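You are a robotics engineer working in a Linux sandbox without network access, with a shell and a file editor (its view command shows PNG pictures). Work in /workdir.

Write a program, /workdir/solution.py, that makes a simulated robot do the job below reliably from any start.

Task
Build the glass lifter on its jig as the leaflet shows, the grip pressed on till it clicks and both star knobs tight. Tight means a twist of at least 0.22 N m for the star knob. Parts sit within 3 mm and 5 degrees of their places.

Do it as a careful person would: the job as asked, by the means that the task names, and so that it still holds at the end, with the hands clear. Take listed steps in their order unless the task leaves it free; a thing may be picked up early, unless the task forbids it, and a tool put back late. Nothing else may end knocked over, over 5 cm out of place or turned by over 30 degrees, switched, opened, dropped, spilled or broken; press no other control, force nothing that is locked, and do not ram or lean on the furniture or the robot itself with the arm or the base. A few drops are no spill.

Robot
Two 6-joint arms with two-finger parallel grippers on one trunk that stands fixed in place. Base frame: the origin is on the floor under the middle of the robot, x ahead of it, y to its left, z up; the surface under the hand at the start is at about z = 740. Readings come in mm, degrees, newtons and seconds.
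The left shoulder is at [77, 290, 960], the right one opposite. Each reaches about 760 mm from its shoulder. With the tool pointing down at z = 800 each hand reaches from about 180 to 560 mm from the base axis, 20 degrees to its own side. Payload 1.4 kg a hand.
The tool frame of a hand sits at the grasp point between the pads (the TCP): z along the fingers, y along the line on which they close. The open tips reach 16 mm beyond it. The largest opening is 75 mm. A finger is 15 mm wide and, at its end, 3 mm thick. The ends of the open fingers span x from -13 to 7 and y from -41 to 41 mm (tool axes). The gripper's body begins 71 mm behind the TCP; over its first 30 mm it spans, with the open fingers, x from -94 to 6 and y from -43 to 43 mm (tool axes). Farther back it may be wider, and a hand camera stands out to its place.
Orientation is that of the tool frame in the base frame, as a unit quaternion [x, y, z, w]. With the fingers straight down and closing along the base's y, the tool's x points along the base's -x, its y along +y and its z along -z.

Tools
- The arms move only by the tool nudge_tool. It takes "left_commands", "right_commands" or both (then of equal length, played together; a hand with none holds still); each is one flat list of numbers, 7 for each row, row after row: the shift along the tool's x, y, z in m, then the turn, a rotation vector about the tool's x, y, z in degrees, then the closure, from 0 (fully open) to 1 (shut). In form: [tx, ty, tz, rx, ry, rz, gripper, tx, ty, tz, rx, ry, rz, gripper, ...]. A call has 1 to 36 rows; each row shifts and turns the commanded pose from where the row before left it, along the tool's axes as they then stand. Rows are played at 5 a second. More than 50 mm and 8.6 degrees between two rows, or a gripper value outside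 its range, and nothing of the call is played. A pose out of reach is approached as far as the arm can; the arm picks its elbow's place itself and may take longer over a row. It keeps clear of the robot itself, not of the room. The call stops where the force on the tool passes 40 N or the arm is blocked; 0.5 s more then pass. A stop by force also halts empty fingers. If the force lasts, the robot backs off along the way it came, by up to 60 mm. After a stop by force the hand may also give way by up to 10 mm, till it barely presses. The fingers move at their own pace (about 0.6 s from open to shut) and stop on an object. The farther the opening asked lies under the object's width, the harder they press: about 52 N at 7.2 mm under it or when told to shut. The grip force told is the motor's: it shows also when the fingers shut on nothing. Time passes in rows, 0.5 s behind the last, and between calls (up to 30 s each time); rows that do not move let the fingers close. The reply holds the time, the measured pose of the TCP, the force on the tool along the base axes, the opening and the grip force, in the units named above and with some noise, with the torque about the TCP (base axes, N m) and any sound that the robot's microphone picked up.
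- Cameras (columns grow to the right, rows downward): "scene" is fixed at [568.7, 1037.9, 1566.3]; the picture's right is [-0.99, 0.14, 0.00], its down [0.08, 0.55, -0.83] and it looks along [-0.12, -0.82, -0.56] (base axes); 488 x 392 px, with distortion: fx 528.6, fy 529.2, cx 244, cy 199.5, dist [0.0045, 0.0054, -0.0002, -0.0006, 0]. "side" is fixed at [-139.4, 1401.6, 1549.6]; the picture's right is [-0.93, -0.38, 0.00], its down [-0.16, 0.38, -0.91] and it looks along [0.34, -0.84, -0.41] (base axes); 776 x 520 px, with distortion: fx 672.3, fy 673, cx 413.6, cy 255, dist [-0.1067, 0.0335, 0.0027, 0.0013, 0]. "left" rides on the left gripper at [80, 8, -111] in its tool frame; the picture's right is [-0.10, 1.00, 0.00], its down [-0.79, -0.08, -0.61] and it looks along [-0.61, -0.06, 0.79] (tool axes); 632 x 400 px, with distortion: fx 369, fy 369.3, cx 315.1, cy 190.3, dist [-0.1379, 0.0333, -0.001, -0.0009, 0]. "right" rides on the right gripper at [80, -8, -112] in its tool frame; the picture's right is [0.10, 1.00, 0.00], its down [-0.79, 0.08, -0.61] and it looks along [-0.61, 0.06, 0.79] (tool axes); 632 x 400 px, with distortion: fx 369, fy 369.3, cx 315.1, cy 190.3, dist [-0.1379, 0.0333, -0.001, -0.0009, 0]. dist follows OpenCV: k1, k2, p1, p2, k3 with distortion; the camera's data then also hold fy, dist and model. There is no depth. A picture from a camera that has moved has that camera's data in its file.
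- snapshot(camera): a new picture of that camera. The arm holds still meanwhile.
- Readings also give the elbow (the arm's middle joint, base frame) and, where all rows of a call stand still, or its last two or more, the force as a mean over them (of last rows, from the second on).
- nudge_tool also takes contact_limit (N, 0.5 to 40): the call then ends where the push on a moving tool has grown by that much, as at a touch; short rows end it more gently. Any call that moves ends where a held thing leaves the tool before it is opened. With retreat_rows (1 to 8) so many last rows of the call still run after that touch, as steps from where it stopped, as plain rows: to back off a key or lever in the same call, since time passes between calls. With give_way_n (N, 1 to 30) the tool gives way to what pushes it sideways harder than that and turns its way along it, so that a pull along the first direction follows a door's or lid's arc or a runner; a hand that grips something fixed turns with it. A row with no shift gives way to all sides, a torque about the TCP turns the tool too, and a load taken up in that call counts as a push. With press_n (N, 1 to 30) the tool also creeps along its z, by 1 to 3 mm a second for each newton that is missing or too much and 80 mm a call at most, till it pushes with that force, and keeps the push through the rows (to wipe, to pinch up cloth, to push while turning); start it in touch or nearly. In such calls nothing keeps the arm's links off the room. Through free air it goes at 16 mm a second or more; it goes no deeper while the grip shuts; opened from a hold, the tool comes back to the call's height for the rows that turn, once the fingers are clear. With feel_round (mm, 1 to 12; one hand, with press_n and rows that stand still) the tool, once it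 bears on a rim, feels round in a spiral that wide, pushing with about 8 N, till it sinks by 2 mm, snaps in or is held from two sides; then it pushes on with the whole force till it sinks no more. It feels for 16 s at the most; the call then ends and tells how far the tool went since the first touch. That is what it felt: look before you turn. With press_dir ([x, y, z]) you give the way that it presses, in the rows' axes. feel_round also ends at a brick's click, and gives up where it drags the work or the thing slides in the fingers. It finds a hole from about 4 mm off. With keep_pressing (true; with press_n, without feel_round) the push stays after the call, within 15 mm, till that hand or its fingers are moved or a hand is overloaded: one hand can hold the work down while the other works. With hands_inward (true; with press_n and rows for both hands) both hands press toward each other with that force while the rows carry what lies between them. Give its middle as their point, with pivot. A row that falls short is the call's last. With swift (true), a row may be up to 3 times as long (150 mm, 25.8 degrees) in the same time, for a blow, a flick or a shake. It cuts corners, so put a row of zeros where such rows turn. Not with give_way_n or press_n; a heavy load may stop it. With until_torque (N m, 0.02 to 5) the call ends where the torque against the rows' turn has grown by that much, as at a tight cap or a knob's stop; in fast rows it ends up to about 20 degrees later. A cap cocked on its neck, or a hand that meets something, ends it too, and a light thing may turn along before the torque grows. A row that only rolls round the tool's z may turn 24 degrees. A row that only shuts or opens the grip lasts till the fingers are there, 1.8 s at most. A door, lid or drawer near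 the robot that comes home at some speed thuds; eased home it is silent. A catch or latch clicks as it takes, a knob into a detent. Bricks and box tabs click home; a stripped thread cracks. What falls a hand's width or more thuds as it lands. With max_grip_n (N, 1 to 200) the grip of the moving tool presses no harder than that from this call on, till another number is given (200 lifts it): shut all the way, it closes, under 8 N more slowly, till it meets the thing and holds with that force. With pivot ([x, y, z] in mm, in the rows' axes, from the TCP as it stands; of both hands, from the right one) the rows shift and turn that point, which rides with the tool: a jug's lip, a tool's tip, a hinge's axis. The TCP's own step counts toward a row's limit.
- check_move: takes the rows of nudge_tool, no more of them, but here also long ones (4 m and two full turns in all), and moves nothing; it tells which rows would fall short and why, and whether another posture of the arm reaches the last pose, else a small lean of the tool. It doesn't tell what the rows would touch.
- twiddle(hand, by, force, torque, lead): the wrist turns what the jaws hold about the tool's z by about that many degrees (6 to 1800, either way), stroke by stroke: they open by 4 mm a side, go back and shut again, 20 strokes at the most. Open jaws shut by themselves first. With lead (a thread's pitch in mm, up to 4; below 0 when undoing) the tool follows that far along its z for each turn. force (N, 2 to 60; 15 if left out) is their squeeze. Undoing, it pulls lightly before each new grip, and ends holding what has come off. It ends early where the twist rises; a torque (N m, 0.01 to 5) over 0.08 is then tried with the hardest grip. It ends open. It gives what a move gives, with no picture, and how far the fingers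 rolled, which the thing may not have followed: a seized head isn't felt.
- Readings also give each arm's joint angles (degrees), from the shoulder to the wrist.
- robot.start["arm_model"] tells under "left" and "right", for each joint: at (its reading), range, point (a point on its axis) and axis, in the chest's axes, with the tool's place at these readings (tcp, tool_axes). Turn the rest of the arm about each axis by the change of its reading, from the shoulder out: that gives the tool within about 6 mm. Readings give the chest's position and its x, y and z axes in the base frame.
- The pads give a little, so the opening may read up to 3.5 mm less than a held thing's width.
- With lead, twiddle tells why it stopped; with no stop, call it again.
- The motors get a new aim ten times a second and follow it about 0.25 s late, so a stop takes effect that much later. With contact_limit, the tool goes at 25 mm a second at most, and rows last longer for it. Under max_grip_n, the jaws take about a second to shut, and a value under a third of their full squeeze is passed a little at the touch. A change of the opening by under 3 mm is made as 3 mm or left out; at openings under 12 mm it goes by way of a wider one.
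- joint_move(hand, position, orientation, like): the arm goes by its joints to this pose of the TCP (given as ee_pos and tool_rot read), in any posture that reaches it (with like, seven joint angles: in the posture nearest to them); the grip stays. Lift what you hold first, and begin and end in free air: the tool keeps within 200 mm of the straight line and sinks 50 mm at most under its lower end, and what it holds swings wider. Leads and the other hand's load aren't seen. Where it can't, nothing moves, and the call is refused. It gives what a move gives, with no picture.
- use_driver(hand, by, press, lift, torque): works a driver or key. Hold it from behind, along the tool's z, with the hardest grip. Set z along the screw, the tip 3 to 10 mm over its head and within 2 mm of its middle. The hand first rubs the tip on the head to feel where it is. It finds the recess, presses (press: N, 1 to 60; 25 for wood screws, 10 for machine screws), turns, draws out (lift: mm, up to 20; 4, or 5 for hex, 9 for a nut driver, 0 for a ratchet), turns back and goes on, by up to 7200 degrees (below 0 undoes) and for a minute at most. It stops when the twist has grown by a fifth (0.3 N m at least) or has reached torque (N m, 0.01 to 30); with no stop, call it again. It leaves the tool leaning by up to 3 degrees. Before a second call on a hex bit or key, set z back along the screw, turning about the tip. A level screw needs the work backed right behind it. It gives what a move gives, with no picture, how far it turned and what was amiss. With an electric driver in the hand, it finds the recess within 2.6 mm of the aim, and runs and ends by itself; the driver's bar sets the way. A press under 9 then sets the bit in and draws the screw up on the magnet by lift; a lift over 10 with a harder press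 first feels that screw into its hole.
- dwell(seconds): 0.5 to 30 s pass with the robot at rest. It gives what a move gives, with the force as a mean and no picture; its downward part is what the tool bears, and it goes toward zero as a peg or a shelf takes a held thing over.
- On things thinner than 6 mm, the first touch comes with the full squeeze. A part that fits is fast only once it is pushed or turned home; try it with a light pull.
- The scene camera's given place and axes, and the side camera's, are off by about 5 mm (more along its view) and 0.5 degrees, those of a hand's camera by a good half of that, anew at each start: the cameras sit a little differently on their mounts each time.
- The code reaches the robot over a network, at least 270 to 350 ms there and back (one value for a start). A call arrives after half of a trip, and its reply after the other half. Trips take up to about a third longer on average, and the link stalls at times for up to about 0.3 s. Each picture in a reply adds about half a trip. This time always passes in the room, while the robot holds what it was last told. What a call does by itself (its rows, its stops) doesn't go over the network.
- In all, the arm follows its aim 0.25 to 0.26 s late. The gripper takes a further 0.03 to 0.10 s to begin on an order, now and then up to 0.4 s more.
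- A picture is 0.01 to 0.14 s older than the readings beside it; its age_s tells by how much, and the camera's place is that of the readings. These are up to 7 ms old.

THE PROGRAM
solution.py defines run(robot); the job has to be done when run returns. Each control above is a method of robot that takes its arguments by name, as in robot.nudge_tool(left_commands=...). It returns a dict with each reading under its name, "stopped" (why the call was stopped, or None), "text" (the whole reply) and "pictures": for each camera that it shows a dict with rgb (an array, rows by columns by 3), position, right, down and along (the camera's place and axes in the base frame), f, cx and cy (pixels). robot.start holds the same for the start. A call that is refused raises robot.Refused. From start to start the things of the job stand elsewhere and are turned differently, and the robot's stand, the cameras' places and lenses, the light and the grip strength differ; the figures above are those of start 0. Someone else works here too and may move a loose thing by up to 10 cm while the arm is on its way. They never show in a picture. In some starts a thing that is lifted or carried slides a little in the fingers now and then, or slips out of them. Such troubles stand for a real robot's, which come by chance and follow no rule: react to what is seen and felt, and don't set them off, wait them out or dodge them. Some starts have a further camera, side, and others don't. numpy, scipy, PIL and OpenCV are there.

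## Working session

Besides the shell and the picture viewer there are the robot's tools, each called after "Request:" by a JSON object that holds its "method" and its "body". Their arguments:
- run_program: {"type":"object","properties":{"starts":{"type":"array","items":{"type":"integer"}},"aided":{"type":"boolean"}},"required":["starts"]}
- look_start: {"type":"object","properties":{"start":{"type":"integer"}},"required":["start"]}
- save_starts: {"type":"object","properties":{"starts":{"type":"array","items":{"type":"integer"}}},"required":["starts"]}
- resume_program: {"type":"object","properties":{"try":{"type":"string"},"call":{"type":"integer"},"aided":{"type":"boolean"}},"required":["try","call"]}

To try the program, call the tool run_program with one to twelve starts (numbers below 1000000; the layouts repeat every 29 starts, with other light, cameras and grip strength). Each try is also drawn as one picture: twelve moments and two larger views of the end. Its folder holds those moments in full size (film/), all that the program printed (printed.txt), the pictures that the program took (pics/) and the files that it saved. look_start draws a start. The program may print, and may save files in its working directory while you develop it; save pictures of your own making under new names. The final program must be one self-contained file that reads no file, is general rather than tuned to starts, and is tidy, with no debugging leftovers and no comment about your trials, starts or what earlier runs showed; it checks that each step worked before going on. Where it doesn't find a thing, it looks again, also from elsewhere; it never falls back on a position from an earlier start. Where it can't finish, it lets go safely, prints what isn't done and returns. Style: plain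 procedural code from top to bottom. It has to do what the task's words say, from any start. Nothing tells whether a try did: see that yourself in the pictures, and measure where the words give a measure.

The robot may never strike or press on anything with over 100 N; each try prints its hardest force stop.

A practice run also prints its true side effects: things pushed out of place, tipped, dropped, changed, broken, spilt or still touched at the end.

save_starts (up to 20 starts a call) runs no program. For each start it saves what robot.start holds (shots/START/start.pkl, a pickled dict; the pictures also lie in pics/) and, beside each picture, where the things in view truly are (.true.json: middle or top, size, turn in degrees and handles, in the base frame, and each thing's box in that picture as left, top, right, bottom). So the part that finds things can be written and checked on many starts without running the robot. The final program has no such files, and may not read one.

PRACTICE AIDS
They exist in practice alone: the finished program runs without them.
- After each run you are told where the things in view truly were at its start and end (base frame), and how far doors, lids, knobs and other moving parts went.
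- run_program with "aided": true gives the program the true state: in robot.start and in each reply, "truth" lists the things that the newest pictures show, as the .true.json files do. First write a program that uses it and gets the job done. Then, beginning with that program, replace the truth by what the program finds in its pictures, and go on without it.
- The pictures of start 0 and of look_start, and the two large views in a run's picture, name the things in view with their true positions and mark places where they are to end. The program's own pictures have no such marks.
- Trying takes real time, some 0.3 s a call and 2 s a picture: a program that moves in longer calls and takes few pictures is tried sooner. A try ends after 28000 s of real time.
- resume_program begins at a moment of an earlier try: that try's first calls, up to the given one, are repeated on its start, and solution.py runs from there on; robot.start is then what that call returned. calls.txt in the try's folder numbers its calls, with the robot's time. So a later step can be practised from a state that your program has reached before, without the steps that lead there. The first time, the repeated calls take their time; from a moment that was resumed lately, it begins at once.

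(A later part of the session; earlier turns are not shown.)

```bash
cd /workdir && ls -la && wc -l src/*.py dev.py m_survey.py && cat src/10_base.py
```

```text
total 176
drwxr-xr-x  8 agent agent  4096 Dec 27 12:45 .
drwxr-xr-x 22 root  root   4096 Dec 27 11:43 ..
-rw-r--r--  1 agent agent   426 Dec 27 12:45 build.py
-rw-r--r--  1 agent agent  1413 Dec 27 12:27 crops.py
-rw-r--r--  1 agent agent  1563 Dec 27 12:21 data.py
-rw-r--r--  1 agent agent  1887 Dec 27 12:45 dev.py
-rw-r--r--  1 agent agent  3221 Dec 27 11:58 kin.py
-rw-r--r--  1 agent agent  1062 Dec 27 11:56 kin0.py
-rw-r--r--  1 agent agent   218 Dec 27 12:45 lib.py
-rw-r--r--  1 agent agent  1718 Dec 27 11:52 lib0.py
-rw-r--r--  1 agent agent  1252 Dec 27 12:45 m_survey.py
-rw-r--r--  1 agent agent   660 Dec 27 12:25 models.py
-rw-r--r--  1 agent agent   808 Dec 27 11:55 mont.py
-rw-r--r--  1 agent agent  3414 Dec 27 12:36 parts.py
drwxr-xr-x  2 agent agent  4096 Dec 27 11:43 pics
-rw-r--r--  1 agent agent  1424 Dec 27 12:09 plot.py
drwxr-xr-x 22 agent agent  4096 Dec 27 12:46 runs
-rw-r--r--  1 agent agent  3454 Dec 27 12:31 shape.py
drwxr-xr-x 22 agent agent  4096 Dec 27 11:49 shots
-rw-r--r--  1 agent agent 38252 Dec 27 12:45 solution.py
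drwxr-xr-x  2 agent agent  4096 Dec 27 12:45 src
drwxr-xr-x  3 agent agent  4096 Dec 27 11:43 start0
-rw-r--r--  1 agent agent  1132 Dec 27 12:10 t1.py
-rw-r--r--  1 agent agent  1236 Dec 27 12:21 t2.py
-rw-r--r--  1 agent agent  2485 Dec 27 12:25 t3.py
-rw-r--r--  1 agent agent   708 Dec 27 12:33 t4.py
-rw-r--r--  1 agent agent  1323 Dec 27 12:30 t5.py
-rw-r--r--  1 agent agent  2906 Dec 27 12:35 t6.py
-rw-r--r--  1 agent agent  2779 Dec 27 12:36 t7.py
-rw-r--r--  1 agent agent  2300 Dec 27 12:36 t8.py
-rw-r--r--  1 agent agent  1920 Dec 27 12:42 t9.py
drwxr-xr-x  2 agent agent  4096 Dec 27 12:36 tmp
-rw-r--r--  1 agent agent   341 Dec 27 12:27 truth.py
-rw-r--r--  1 agent agent  7923 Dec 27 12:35 vis.py
  217 src/10_base.py
  195 src/20_shapes.py
  159 src/30_motion.py
  224 src/40_vision.py
   17 src/90_run.py
   30 dev.py
   20 m_survey.py
  862 total
"""Builds the glass lifter on its jig: pads, springs, body, grip, star knobs.

Units are mm and degrees; poses are 4x4 matrices. The world frame is the base frame, levelled on the jig.
"""
import itertools

import cv2
import numpy as np
from scipy.spatial import ConvexHull
from scipy.spatial.transform import Rotation

HANDS = ('left', 'right')
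SIDE = {'left': 1.0, 'right': -1.0}
OTHER = {'left': 'right', 'right': 'left'}
TABLE = 740.0
JIG_TOP = 752.0
OPEN = 75.0

STATE = {}
ARM = {}


class Failed(Exception):
    """A step could not be completed."""


# ------------------------------------------------------------------ poses

FLIP = np.diag([-1.0, 1.0, -1.0])
UP = np.array([0.0, 0.0, 1.0])


def rx(a):
    c, s = np.cos(np.radians(a)), np.sin(np.radians(a))
    return np.array([[1, 0, 0], [0, c, -s], [0, s, c]])


def ry(a):
    c, s = np.cos(np.radians(a)), np.sin(np.radians(a))
    return np.array([[c, 0, s], [0, 1, 0], [-s, 0, c]])


def rz(a):
    c, s = np.cos(np.radians(a)), np.sin(np.radians(a))
    return np.array([[c, -s, 0], [s, c, 0], [0, 0, 1]])


def rotm(v):
    return cv2.Rodrigues(np.radians(np.asarray(v, float)))[0]


def rotvec(R):
    return np.degrees(Rotation.from_matrix(R).as_rotvec())


def frame(R, p=0.0):
    T = np.eye(4)
    T[:3, :3], T[:3, 3] = R, p
    return T


def shift(p):
    return frame(np.eye(3), p)


def inv(T):
    return frame(T[:3, :3].T, -T[:3, :3].T @ T[:3, 3])


def apply(T, X):
    return np.asarray(X, float) @ T[:3, :3].T + T[:3, 3]


def twist(d):
    return frame(rotm(d[3:]), d[:3])


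def untwist(T):
    return np.r_[T[:3, 3], rotvec(T[:3, :3])]


def adjoint(T):
    """Maps a small shift and turn given in the frame T to the frame that T is given in."""
    R = T[:3, :3]
    return np.block([[R, np.radians(np.cross(T[:3, 3], R.T).T)], [np.zeros((3, 3)), R]])


def unit(v):
    return v / (np.linalg.norm(v, axis=-1, keepdims=True) + 1e-12)


def yaw_of(T):
    return np.degrees(np.arctan2(T[1, 0], T[0, 0]))


def lean_of(T):
    return np.degrees(np.arccos(np.clip(T[2, 2], -1, 1)))


def wrap(a, period=360.0):
    return (a + period / 2) % period - period / 2


def apart(A, B):
    """Level distance between two poses."""
    return np.hypot(*(A[:2, 3] - B[:2, 3]))


def pointing(p, yaw=0.0, pitch=0.0):
    """A tool pose: fingers down, the camera looking along yaw, the tips pitched that way."""
    return frame(rz(yaw) @ ry(-pitch) @ FLIP, p)


def between(A, B, s):
    return frame(A[:3, :3] @ rotm(s * rotvec(A[:3, :3].T @ B[:3, :3])), A[:3, 3] + s * (B[:3, 3] - A[:3, 3]))


# ------------------------------------------------------------------ arm model

LOW = np.array([-140.0, -80.0, -58.0, -172.0, -80.0, -112.0])
HIGH = np.array([140.0, 110.0, 80.0, -8.0, 80.0, 112.0])
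TCP_OFFSET = np.array([-44.0, 0.0, -166.3])
LINK_MASS = np.array([1.4, 1.0, 0.45, 0.35, 0.8])
SAG = np.array([0.0, 0.06, 0.25, 0.55, 0.5, 0.0])
PLAY = np.array([0.17, 0.09, 0.04, 0.08, 0.12, 0.07])


def shoulder(h):
    return np.array([60.0, 300.0 * SIDE[h], 960.0])


def chain(h, a):
    """Joint places, joint axes and tool pose of the ideal arm."""
    R1 = rz(a[0])
    R2 = R1 @ ry(a[1])
    R3 = R2 @ ry(a[2])
    R4 = R3 @ ry(a[3])
    R5 = R4 @ rx(a[4])
    R6 = R5 @ rz(a[5])
    places = np.cumsum([shoulder(h), 20 * R1[:, 0], 264 * R2[:, 2], R3 @ [245, 0, 60], -74 * R4[:, 2], np.zeros(3)], 0)
    axes = np.array([UP, R1[:, 1], R1[:, 1], R1[:, 1], R4[:, 0], R5[:, 2]])
    return places, axes, frame(R6 @ FLIP, places[5] + R6 @ TCP_OFFSET)


def forward(h, a):
    return chain(h, a)[2]


def backward(h, T):
    """Joint angles of the ideal arm for a tool pose, or None."""
    R = T[:3, :3] @ FLIP
    wrist = T[:3, 3] - R @ TCP_OFFSET - shoulder(h)
    a1 = np.degrees(np.arctan2(wrist[1], wrist[0]))
    M = rz(-a1) @ R
    pitch, a5, a6 = np.degrees([np.arctan2(M[0, 2], M[2, 2]), np.arcsin(-M[1, 2]), np.arctan2(M[1, 0], M[1, 1])])
    u = rz(-a1) @ wrist + ry(pitch) @ [0, 0, 74] - [20, 0, 0]
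    fore = np.hypot(245, 60)
    cosine = (u @ u - 264 ** 2 - fore ** 2) / (2 * 264 * fore)
    if abs(cosine) > 1:
        return None
    bend = np.arccos(cosine)
    a2 = np.degrees(np.arctan2(u[0], u[2]) - np.arctan2(fore * np.sin(bend), 264 + fore * cosine))
    a3 = np.degrees(bend - np.arctan2(245, 60))
    return np.array([a1, a2, a3, pitch - a2 - a3, a5, a6])


def levers(places, axes, point):
    """Shift of a point (mm) and turn (degrees) for one degree about each axis."""
    return np.vstack([np.radians(np.cross(axes, point - places).T), axes.T])


def gravity(h, q):
    """Torque of the arm's own weight on each joint, N m."""
    P, A, T = chain(h, q)
    middles = np.array([(P[1] + P[2]) / 2, (P[2] + P[3]) / 2, (P[3] + P[4]) / 2, P[4], apply(T, [-35, 0, -100])])
    arms = np.cross(middles[None] - P[:, None], -9.81e-3 * UP) * LINK_MASS[None, :, None]
    return ((arms * A[:, None]).sum(2) * np.triu(np.ones((6, 5)), -1)).sum(1)


def read_joints(reply, h):
    """Joint angles, sharpened with the finer readings of the tool and the elbow."""
    r = np.array(reply[h + '_joint angles'])[[0, 1, 3, 4, 5, 6]] - [0, 0, 90, 90, 90, 0]
    q = r * [-SIDE[h], 1, 1, 1, SIDE[h], SIDE[h]]
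    P, A, T = chain(h, q)
    R = Rotation.from_quat(reply[h + '_tool_rot']).as_matrix()
    rows = np.vstack([np.eye(6), levers(P, A, T[:3, 3]), levers(P, A, P[2])[:3] * [1, 1, 0, 0, 0, 0]])
    gaps = np.r_[np.zeros(6), reply[h + '_ee_pos'] - T[:3, 3], rotvec(R @ T[:3, :3].T), reply[h + '_elbow'] - P[2]]
    noise = np.repeat([0.03, 0.03, 0.1, 0.06, 0.15], 3)
    return q + np.linalg.lstsq(rows / noise[:, None], gaps / noise, rcond=None)[0]


def footing(h):
    """How the arm's base truly stands, as a correction in the world frame."""
    return shift(shoulder(h)) @ twist(ARM[h]['errors'][6:12]) @ shift(-shoulder(h))


def true_chain(h, link):
    P, A, T = chain(h, link + ARM[h]['errors'][:6] + SAG * gravity(h, link))
    B = footing(h)
    return apply(B, P), A @ B[:3, :3].T, B @ T


def tool_pose(h):
    return true_chain(h, ARM[h]['link'])[2]


def joints_for(h, T, slack=0.0):
    """Joint readings that bring the true tool to a pose, or None if that is out of range."""
    a = backward(h, inv(footing(h)) @ T)
    if a is None:
        return None
    q = a - ARM[h]['errors'][:6]
    if (q < LOW - slack).any() or (q > HIGH + slack).any():
        return None
    return q - SAG * gravity(h, q)
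```

```bash
cd /workdir && cat src/20_shapes.py src/30_motion.py
```

```text
# ------------------------------------------------------------------ shapes of the parts

ANY, DARK, WOOD, YELLOW, RED, GREY, DARK_LINE, LIGHT_LINE, WHITE = range(9)
TINT = np.array([[0, 0, 0], [0.33, 0.34, 0.33], [-0.7, -0.3, 0], [-0.3, -0.45, 0.75], [-0.45, 0.55, 0.35],
                 [-1.3, 0.1, 1.0], [0.5, 0.4, 0.1], [-0.33, -0.34, -0.33], [-0.6, -0.4, 0]])
POINT, ALONG, OUT, FACE_A, FACE_B = (slice(k, k + 3) for k in range(0, 15, 3))
KIND, WEIGHT, CREASE = 15, 16, 17


def edges(A, B, out, kind, weight=1.0, step=3.0, face_a=UP, face_b=UP, crease=-1.0):
    """Samples segments into rows; the columns are named above. A crease below 0 means a drawn line."""
    A, B = np.atleast_2d(A).astype(float), np.atleast_2d(B).astype(float)
    n = np.maximum(1, np.round(np.linalg.norm(B - A, axis=1) / step)).astype(int)
    i = np.repeat(np.arange(len(A)), n)
    s = (np.arange(len(i)) - np.repeat(np.cumsum(n) - n, n) + 0.5) / n[i]
    vectors = [unit(np.broadcast_to(v, A.shape)[i]) for v in (B - A, out, face_a, face_b)]
    numbers = [np.broadcast_to(v, len(A))[i] for v in (kind, weight, crease)]
    return np.column_stack([A[i] + s[:, None] * (B - A)[i], *vectors, *numbers])


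def circle(r, z, x=0.0, n=48):
    a = (np.arange(n) + 0.5) * 2 * np.pi / n
    return np.c_[x + r * np.cos(a), r * np.sin(a), z + 0 * a]


def oblong(x0, x1, w, z):
    return np.array([[x1, w, z], [x0, w, z], [x0, -w, z], [x1, -w, z]], float)


def loft(rings, kind, weight=1.0, step=3.0, crease=0.4, core=None):
    """A solid drawn through a stack of outlines: its edges, its corners and its bounding planes."""
    R = np.array(rings, float)
    N = np.roll(R, -1, 1)
    cap = unit(np.cross(R[0] - R[0].mean(0), N[0] - R[0].mean(0)).sum(0))
    turn = np.sign(cap @ (R[-1] - R[0]).mean(0))
    faces = turn * unit(np.cross(N[1:] - R[:-1], R[1:] - N[:-1]))
    caps = np.tile(turn * cap, (1, R.shape[1], 1))
    bands = np.concatenate([-caps, faces, caps])
    pairs = (R, R[:-1]), (N, R[1:]), (bands[:-1], faces), (bands[1:], np.roll(faces, 1, 1))
    A, B, face_a, face_b = (np.vstack([a.reshape(-1, 3), b.reshape(-1, 3)]) for a, b in pairs)
    sharp = crease * ((face_a * face_b).sum(1) < 0.8)
    hull = ConvexHull(np.vstack(rings if core is None else core))
    return dict(edges=edges(A, B, face_a + face_b, kind, weight, step, face_a, face_b, sharp),
                corners=[R.reshape(-1, 3)], planes=[np.unique(hull.equations.round(5), axis=0)])


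def drawn(ring, kind, weight=1.0, step=3.0, keep=slice(None)):
    """A level outline on a surface."""
    ends = np.roll(ring, -1, 0)
    return dict(edges=edges(ring[keep], ends[keep], np.cross(ends - ring, UP)[keep], kind, weight, step),
                corners=[], planes=[])


def join(*shapes):
    return dict(edges=np.vstack([s['edges'] for s in shapes]),
                corners=[c for s in shapes for c in s['corners']], planes=[p for s in shapes for p in s['planes']])


def moved(T, shape):
    E = shape['edges'].copy()
    for columns in (POINT, ALONG, OUT, FACE_A, FACE_B):
        E[:, columns] = E[:, columns] @ T[:3, :3].T
    E[:, POINT] += T[:3, 3]
    return dict(edges=E, corners=[apply(T, c) for c in shape['corners']], planes=[p @ inv(T) for p in shape['planes']])


def both_ends(shape):
    return join(shape, moved(frame(rz(180)), shape))


SEAT = 120.0
PAD_THICK, SHANK_TOP, STUD_TOP = 6.0, 25.5, 46.5
SPRING_TOP = 13.6
BOSS_TOP, BAR_TOP, SHOULDER_TOP = 26.0, 46.8, 52.0
GRIP_TOP = 13.7
KNOB_TOP = 18.0


def jig_shape():
    board = loft([oblong(-194.6, 194.6, 59.7, z) for z in (-11.5, 0)], WOOD, step=5, crease=1)
    board['edges'][board['edges'][:, 2] < -1, WEIGHT] = 0.2
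    angle = np.abs(np.arange(72) * 5 - 175)
    ring = drawn(circle(45.5, 0, SEAT, 72), DARK_LINE, step=4, keep=(angle < 158) & (np.abs(angle - 55) > 9))
    return join(board, both_ends(join(ring, drawn(oblong(167, 179, 4, 0), DARK, step=2, keep=[3]))))


def pad_shape():
    disc = loft([circle(45, z, n=72) for z in (0, PAD_THICK)], DARK, crease=0.2)
    tab = loft([oblong(43, 57.7, 5.7, z) for z in (0, 3.3)], DARK, step=2, crease=0)
    shank = loft([oblong(-w, w, w, z) for w, z in ((6, PAD_THICK), (6, SHANK_TOP), (3, 30.5))], ANY, 0.6)
    stud = loft([circle(4, z, n=16) for z in (29.5, STUD_TOP - 0.7)], ANY, 0.5, crease=0)
    return join(disc, tab, shank, stud, drawn(circle(30, PAD_THICK), ANY))


def spring_shape():
    rings = [circle(r, z, n=40) for r, z in ((11.45, 0), (12.45, 1.2), (12.45, SPRING_TOP - 1.2), (11.45, SPRING_TOP))]
    return join(loft(rings, GREY, step=1.5, crease=0), drawn(circle(11.25, SPRING_TOP, n=40), LIGHT_LINE, 0.7))


def body_shape():
    cup = loft([circle(r, z, SEAT, 72) for r, z in ((46, 0), (46, 4), (30, 15.9), (15.5, 22))], YELLOW, step=4)
    cup['edges'][cup['edges'][:, 2] < 0.1, KIND:CREASE] = ANY, 0.3
    boss = loft([circle(16.1, z, SEAT, 32) for z in (20, BOSS_TOP)], YELLOW)
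    hole = drawn(oblong(SEAT - 6.33, SEAT + 6.33, 6.33, BOSS_TOP), DARK, 1.5, 2)
    side = (49.9, SHOULDER_TOP), (61.1, SHOULDER_TOP), (94.6, 16.4), (75.6, 4.2), (49.9, 32.2)
    ramp = loft([[(x, y, z) for x, z in side] for y in (-13.5, 13.5)], YELLOW)
    half = [(9.95, 32.5), (10.85, 33.4), (10.85, BAR_TOP - 0.9), (9.95, BAR_TOP)]
    section = half + [(-y, z) for y, z in half[::-1]]
    bar = loft([[(x, y, z) for y, z in section] for x in (-51, 51)], YELLOW, step=4, crease=0)
    return join(both_ends(join(cup, boss, hole, ramp)), bar)


def grip_shape():
    half = [(14.5, 0), (14.5, GRIP_TOP - 1.2), (13.3, GRIP_TOP)]
    section = half + [(-y, z) for y, z in half[::-1]]
    shape = loft([[(x, y, z) for y, z in section] for x in (-49, 49)], DARK, step=2.5, crease=0)
    E = shape['edges']
    shape['edges'] = E[(E[:, 2] > 0.1) | (np.abs(E[:, ALONG][:, 0]) > 0.9)]
    return shape


def knob_shape():
    r = 19.7 + 1.15 * np.cos(7 * (np.arange(56) + 0.5) * 2 * np.pi / 56)
    rings = [circle(r, 7.3, n=56), circle(r, KNOB_TOP - 1.3, n=56), circle(r - 1.3, KNOB_TOP, n=56)]
    star = loft(rings, RED, crease=0, core=[circle(18.5, 7.3), circle(18.5, KNOB_TOP)])
    hub = loft([circle(10, z, n=24) for z in (0, 7.3)], RED, 0.3, crease=0)
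    return join(star, hub, drawn(circle(3.9, KNOB_TOP, n=20), DARK, 1.5))


def leaflet_shape():
    side = (0, 4), (183, 265), (189, 261), (5, 0)
    return loft([[(x, y, z) for x, z in side] for y in (-210, 210)], WHITE, step=10, crease=0)


SHAPE = dict(jig=jig_shape(), pad=pad_shape(), spring=spring_shape(), body=body_shape(), grip=grip_shape(),
             knob=knob_shape(), leaflet=leaflet_shape())
SYMMETRY = dict(jig=180.0, pad=360.0, spring=0.0, body=180.0, grip=180.0, knob=360 / 7, leaflet=360.0)


def finger_edges(h, width):
    """The outline of the fingers in their own camera, in the tool frame."""
    w, s, found = width / 2, SIDE[h], []
    for f in (1, -1):
        found.append(edges([7.36, f * (w + 1.41), 14], [7.73, f * (w + 6.02), -12.4], [0, f, 0], DARK))
        found.append(edges([7.78, f * (w + 7.24), -16.4], [8.1, f * (w + 20.01), -47.3], [0, f, 0], DARK))
        if w > 30:
            found.append(edges([-13.65, f * w, 8], [-39.46, f * w, -32], [0, -f, 0], DARK))
            found.append(edges([5, f * w, 15.8], [-3, f * w, 15.8], [0, -f, 0], DARK, step=1.5))
    if w > 30:
        found.append(edges([6.14, s * (w - 12), -63.03], [6.14, s * (w - 28), -63.03], UP, DARK, step=2))
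        found.append(edges([6.14, s * (w - 35.4), -65], [6.14, s * (w - 35.4), -70], [0, -s, 0], DARK, step=1))
        found.append(edges([-2, -s * 2, -69.23], [-2, -s * 18, -69.23], UP, DARK, step=2))
    return dict(edges=np.vstack(found), corners=[], planes=[], always=True)


def hand_pieces(h, width):
    """Convex pieces of the gripper, in the tool frame."""
    w = width / 2
    levels = (16, -9, 1.5), (-14, -28, 6.5), (-51, -53, 23), (-68, -80, 24)
    pieces = [[(x, f * (w + y), z) for z, back, thick in pair for x in (8, back) for y in (0, thick)]
              for f in (1, -1) for pair in zip(levels, levels[1:])]
    pieces.append([(x, SIDE[h] * (w + y), z) for x in (7, -15) for y in (-36, 22) for z in (-62, -72)])
    pieces.append([(x, y, z) for x in (7, -94) for y in (-43, 43) for z in (-69, -100)])
    return [np.array(piece, float) for piece in pieces]


def crossings(shape, X, eye):
    """For each point, as seen from the eye: is a solid in front of it, and is one behind it?"""
    front, back = np.zeros(len(X), bool), np.zeros(len(X), bool)
    for planes in shape['planes']:
        rate = (X - eye) @ planes[:, :3].T
        t = -(planes[:, :3] @ eye + planes[:, 3] + 0.35) / np.where(rate == 0, 1e-12, rate)
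        enter = np.where(rate < 0, t, 0).max(1)
        hit = enter < np.where(rate >= 0, t, 9).min(1)
        front |= hit & (enter < 1)
        back |= hit & (enter >= 1)
    return front, back


def outline(shape, eye):
    """The edges of a shape that show from the eye."""
    E = shape['edges']
    if shape.get('always'):
        return E
    view = unit(eye - E[:, POINT])
    a, b, end_on = ((view * E[:, columns]).sum(1) for columns in (FACE_A, FACE_B, ALONG))
    shown = ((a * b < 0) | ((np.minimum(a, b) > 0.15) & (E[:, CREASE] != 0))) & (np.abs(end_on) < 0.95)
    E, rim = E[shown], (a * b < 0)[shown]
    front, back = crossings(shape, E[:, POINT], eye)
    inner = (E[:, CREASE] >= 0) & (back | ~rim)
    E[inner, KIND] = ANY
    E[inner, WEIGHT] *= np.where(rim, 0.4, E[:, CREASE])[inner]
    return E[~front]


# ------------------------------------------------------------------ moving the soft arm

STIFFNESS = np.radians([80.0, 80.0, 80.0, 10.0, 10.0, 10.0])
FRICTION = np.array([0.5, 1.7, 1.1, 1.2, 1.05, 1.0])
BREAKAWAY = np.array([0.8, 1.8, 1.05, 1.2, 1.3, 1.0])
BIAS = np.array([0.0, -0.3, -0.3, 0.1, 0.0, 0.0])
JOINTS = np.arange(6)
JOINT_SETS = np.array(list(itertools.product((False, True), repeat=6)))


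def note(reply):
    """Takes in the readings of a reply. The links follow the motors with a little play."""
    for h in HANDS:
        arm = ARM[h]
        arm['q'] = read_joints(reply, h)
        arm['link'] = np.clip(arm.get('link', arm['q']), arm['q'] - PLAY, arm['q'] + PLAY)
        arm['width'] = reply[h + '_width']
    STATE['reply'] = reply
    return reply


def give(h, q, force, torque=(0, 0, 0)):
    """How far the aim must lead the joints for the tool to exert a force and a torque (N, N m)."""
    P, A, T = chain(h, q)
    return (np.cross(A, T[:3, 3] - P) @ force / 1000 + A @ np.asarray(torque, float)) / STIFFNESS


def neutral(h, q):
    """The aim at which friction holds each joint in the middle of its band."""
    return q + ARM[h]['drag'].mean(0) + give(h, q, ARM[h]['weight'] * UP)


def play(h, aims, widths=None, **options):
    """Sends a list of joint aims as rows."""
    arm = ARM[h]
    widths = [arm['asked']] * len(aims) if widths is None else widths
    poses = [forward(h, a) for a in (arm['aim'], *aims)]
    rows = [[*(untwist(inv(A) @ B) / [1000, 1000, 1000, 1, 1, 1]), 1 - w / OPEN]
            for A, B, w in zip(poses, poses[1:], widths)]
    for first in range(0, len(rows), 36):
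        chunk = rows[first:first + 36]
        reply = note(STATE['robot'].nudge_tool(**{h + '_commands': np.ravel(chunk).tolist()}, **options))
        arm['aim'], arm['asked'] = aims[first + len(chunk) - 1], widths[first + len(chunk) - 1]
        if reply['stopped']:
            log(h, 'stopped:', reply['stopped'])  #D
            anchor(h)
            break
    return reply


def anchor(h):
    """Sets the aim to a known value where the arm stands, after a call that moved it by itself."""
    arm = ARM[h]
    aim = neutral(h, arm['q'])
    T = forward(h, aim)
    like = np.insert(aim * [-SIDE[h], 1, 1, 1, SIDE[h], SIDE[h]] + [0, 0, 90, 90, 90, 0], 2, 0)
    note(STATE['robot'].joint_move(hand=h, position=T[:3, 3].tolist(), like=like.tolist(),
                                   orientation=Rotation.from_matrix(T[:3, :3]).as_quat().tolist()))
    arm['aim'] = aim


def paced(h, path, pace):
    """Spreads rows along a joint path, about pace mm each, easing in and out."""
    path = np.array(path)
    tips = np.array([forward(h, q)[:3, 3] for q in path])
    steps = np.maximum(np.linalg.norm(np.diff(tips, axis=0), axis=1), 5.5 * np.abs(np.diff(path, axis=0)).max(1))
    length = np.r_[0, np.cumsum(steps + 1e-6)]
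    n = int(np.ceil(length[-1] / pace)) + 2
    speed = np.minimum(np.minimum(np.arange(n) + 0.7, np.arange(n)[::-1] + 0.4), 2.5)
    at = np.cumsum(speed) / speed.sum() * length[-1]
    return np.column_stack([np.interp(at, length, path[:, j]) for j in JOINTS])


def follow(h, path, pace=25.0, width=None, relax=True):
    """Runs along a joint path, leading each joint by its friction, and learns that friction."""
    arm = ARM[h]
    stops = paced(h, [arm['q'], *path], pace)
    way = np.diff(np.vstack([arm['q'], stops]), axis=0)
    way = np.clip(way / np.linalg.norm(way, axis=1)[:, None].clip(1e-6) * 25, -1, 1)
    band = (arm['drag'][1] - arm['drag'][0]) / 2
    aims = [neutral(h, q) + band * w for q, w in zip(stops, way)]
    aims += [aims[-1]] * 2 + [neutral(h, stops[-1])] * relax
    moved_far = np.abs(stops[-1] - stops[max(0, len(stops) - 7)]) > 1.0
    reply = play(h, aims, None if width is None else [width] * len(aims))
    miss = arm['q'] - stops[-1]
    if not reply['stopped'] and np.abs(miss).max() < 1.5:
        arm['drag'][(way[-1] > 0).astype(int), JOINTS] -= 0.5 * miss * (moved_far & (np.abs(way[-1]) == 1))
    log(h, 'follow miss', miss, way[-1].round(1), len(aims))  #D
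    return reply


def straight(h, goal, slack=4.0):
    """The joint path on which the tool goes straight to a pose, or None."""
    start = tool_pose(h)
    n = 2 + int(np.abs(untwist(inv(start) @ goal)).max() / 6)
    path = [joints_for(h, between(start, goal, s), slack) for s in np.linspace(0, 1, n)]
    if any(q is None for q in path):
        return None
    lead = PLAY * np.clip((path[-1] - path[-2]) / 0.05, -1, 1)
    return [q + lead for q in path[1:]]


def go_straight(h, goal, pace=8.0, width=None):
    path = straight(h, goal)
    if path is None:
        raise Failed('a pose is out of reach')
    return follow(h, path, pace, width)


def pulse(h, step):
    """Moves joints by small steps: a short push past their friction, then back to rest."""
    arm = ARM[h]
    before, way = arm['q'], np.sign(step)
    side = (way > 0).astype(int)
    push = np.abs(step) + arm['breakaway'][side, JOINTS]
    out = neutral(h, before) + way * push
    play(h, [out, out, neutral(h, before + step)])
    gone = (arm['q'] - before) * way
    change = np.where(gone > 0.03, 0.6 * (np.abs(step) - gone), np.minimum(np.abs(step), 0.15) + 0.08)
    arm['breakaway'][side, JOINTS] += np.clip(change, -0.4, 0.4) * np.abs(way)
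    arm['breakaway'] = np.clip(arm['breakaway'], 0.3 * BREAKAWAY, BREAKAWAY + 1.0)
    log(h, 'pulse', step, '->', arm['q'] - before)  #D


def error_of(h, goal, point):
    """What a point of the tool, and the tool's turn, still lack to a pose (world axes)."""
    T = tool_pose(h)
    return np.r_[apply(goal, point) - apply(T, point), rotvec(goal[:3, :3] @ T[:3, :3].T)]


def settle(h, goal, point, within, tries=10):
    """Pulses the tool onto a pose. within: the allowed level, height, lean and turn errors at the tool's point."""
    arm = ARM[h]
    allowed = np.array(within, float)[[0, 0, 1, 2, 2, 3]]
    for _ in range(tries):
        error = error_of(h, goal, point) / allowed
        if error @ error < 1:
            return True
        places, axes, T = true_chain(h, arm['link'])
        J = levers(places, axes, apply(T, point)) / allowed[:, None]
        options = []
        for used in JOINT_SETS[1:]:
            K = J * used
            scatter = (K * K).sum(0)
            step = np.linalg.solve(K.T @ K + np.diag(0.05 * scatter + 1e-3), K.T @ error)
            options.append((((K @ step - error) ** 2).sum() + scatter @ (0.1 ** 2 + 0.05 * step ** 2), step))
        step = min(options, key=lambda option: option[0])[1]
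        step = np.where(np.abs(step) > 0.01, arm['link'] + step + PLAY * np.sign(step) - arm['q'], 0)
        pulse(h, np.clip(step, -2.5, 2.5))
    error = error_of(h, goal, point) / allowed
    return error @ error < 1


def set_fingers(h, width, **options):
    """Opens or shuts the fingers while the arm rests."""
    play(h, [ARM[h]['aim']] * 3, [width] * 3, **options)
    return ARM[h]['width']
```

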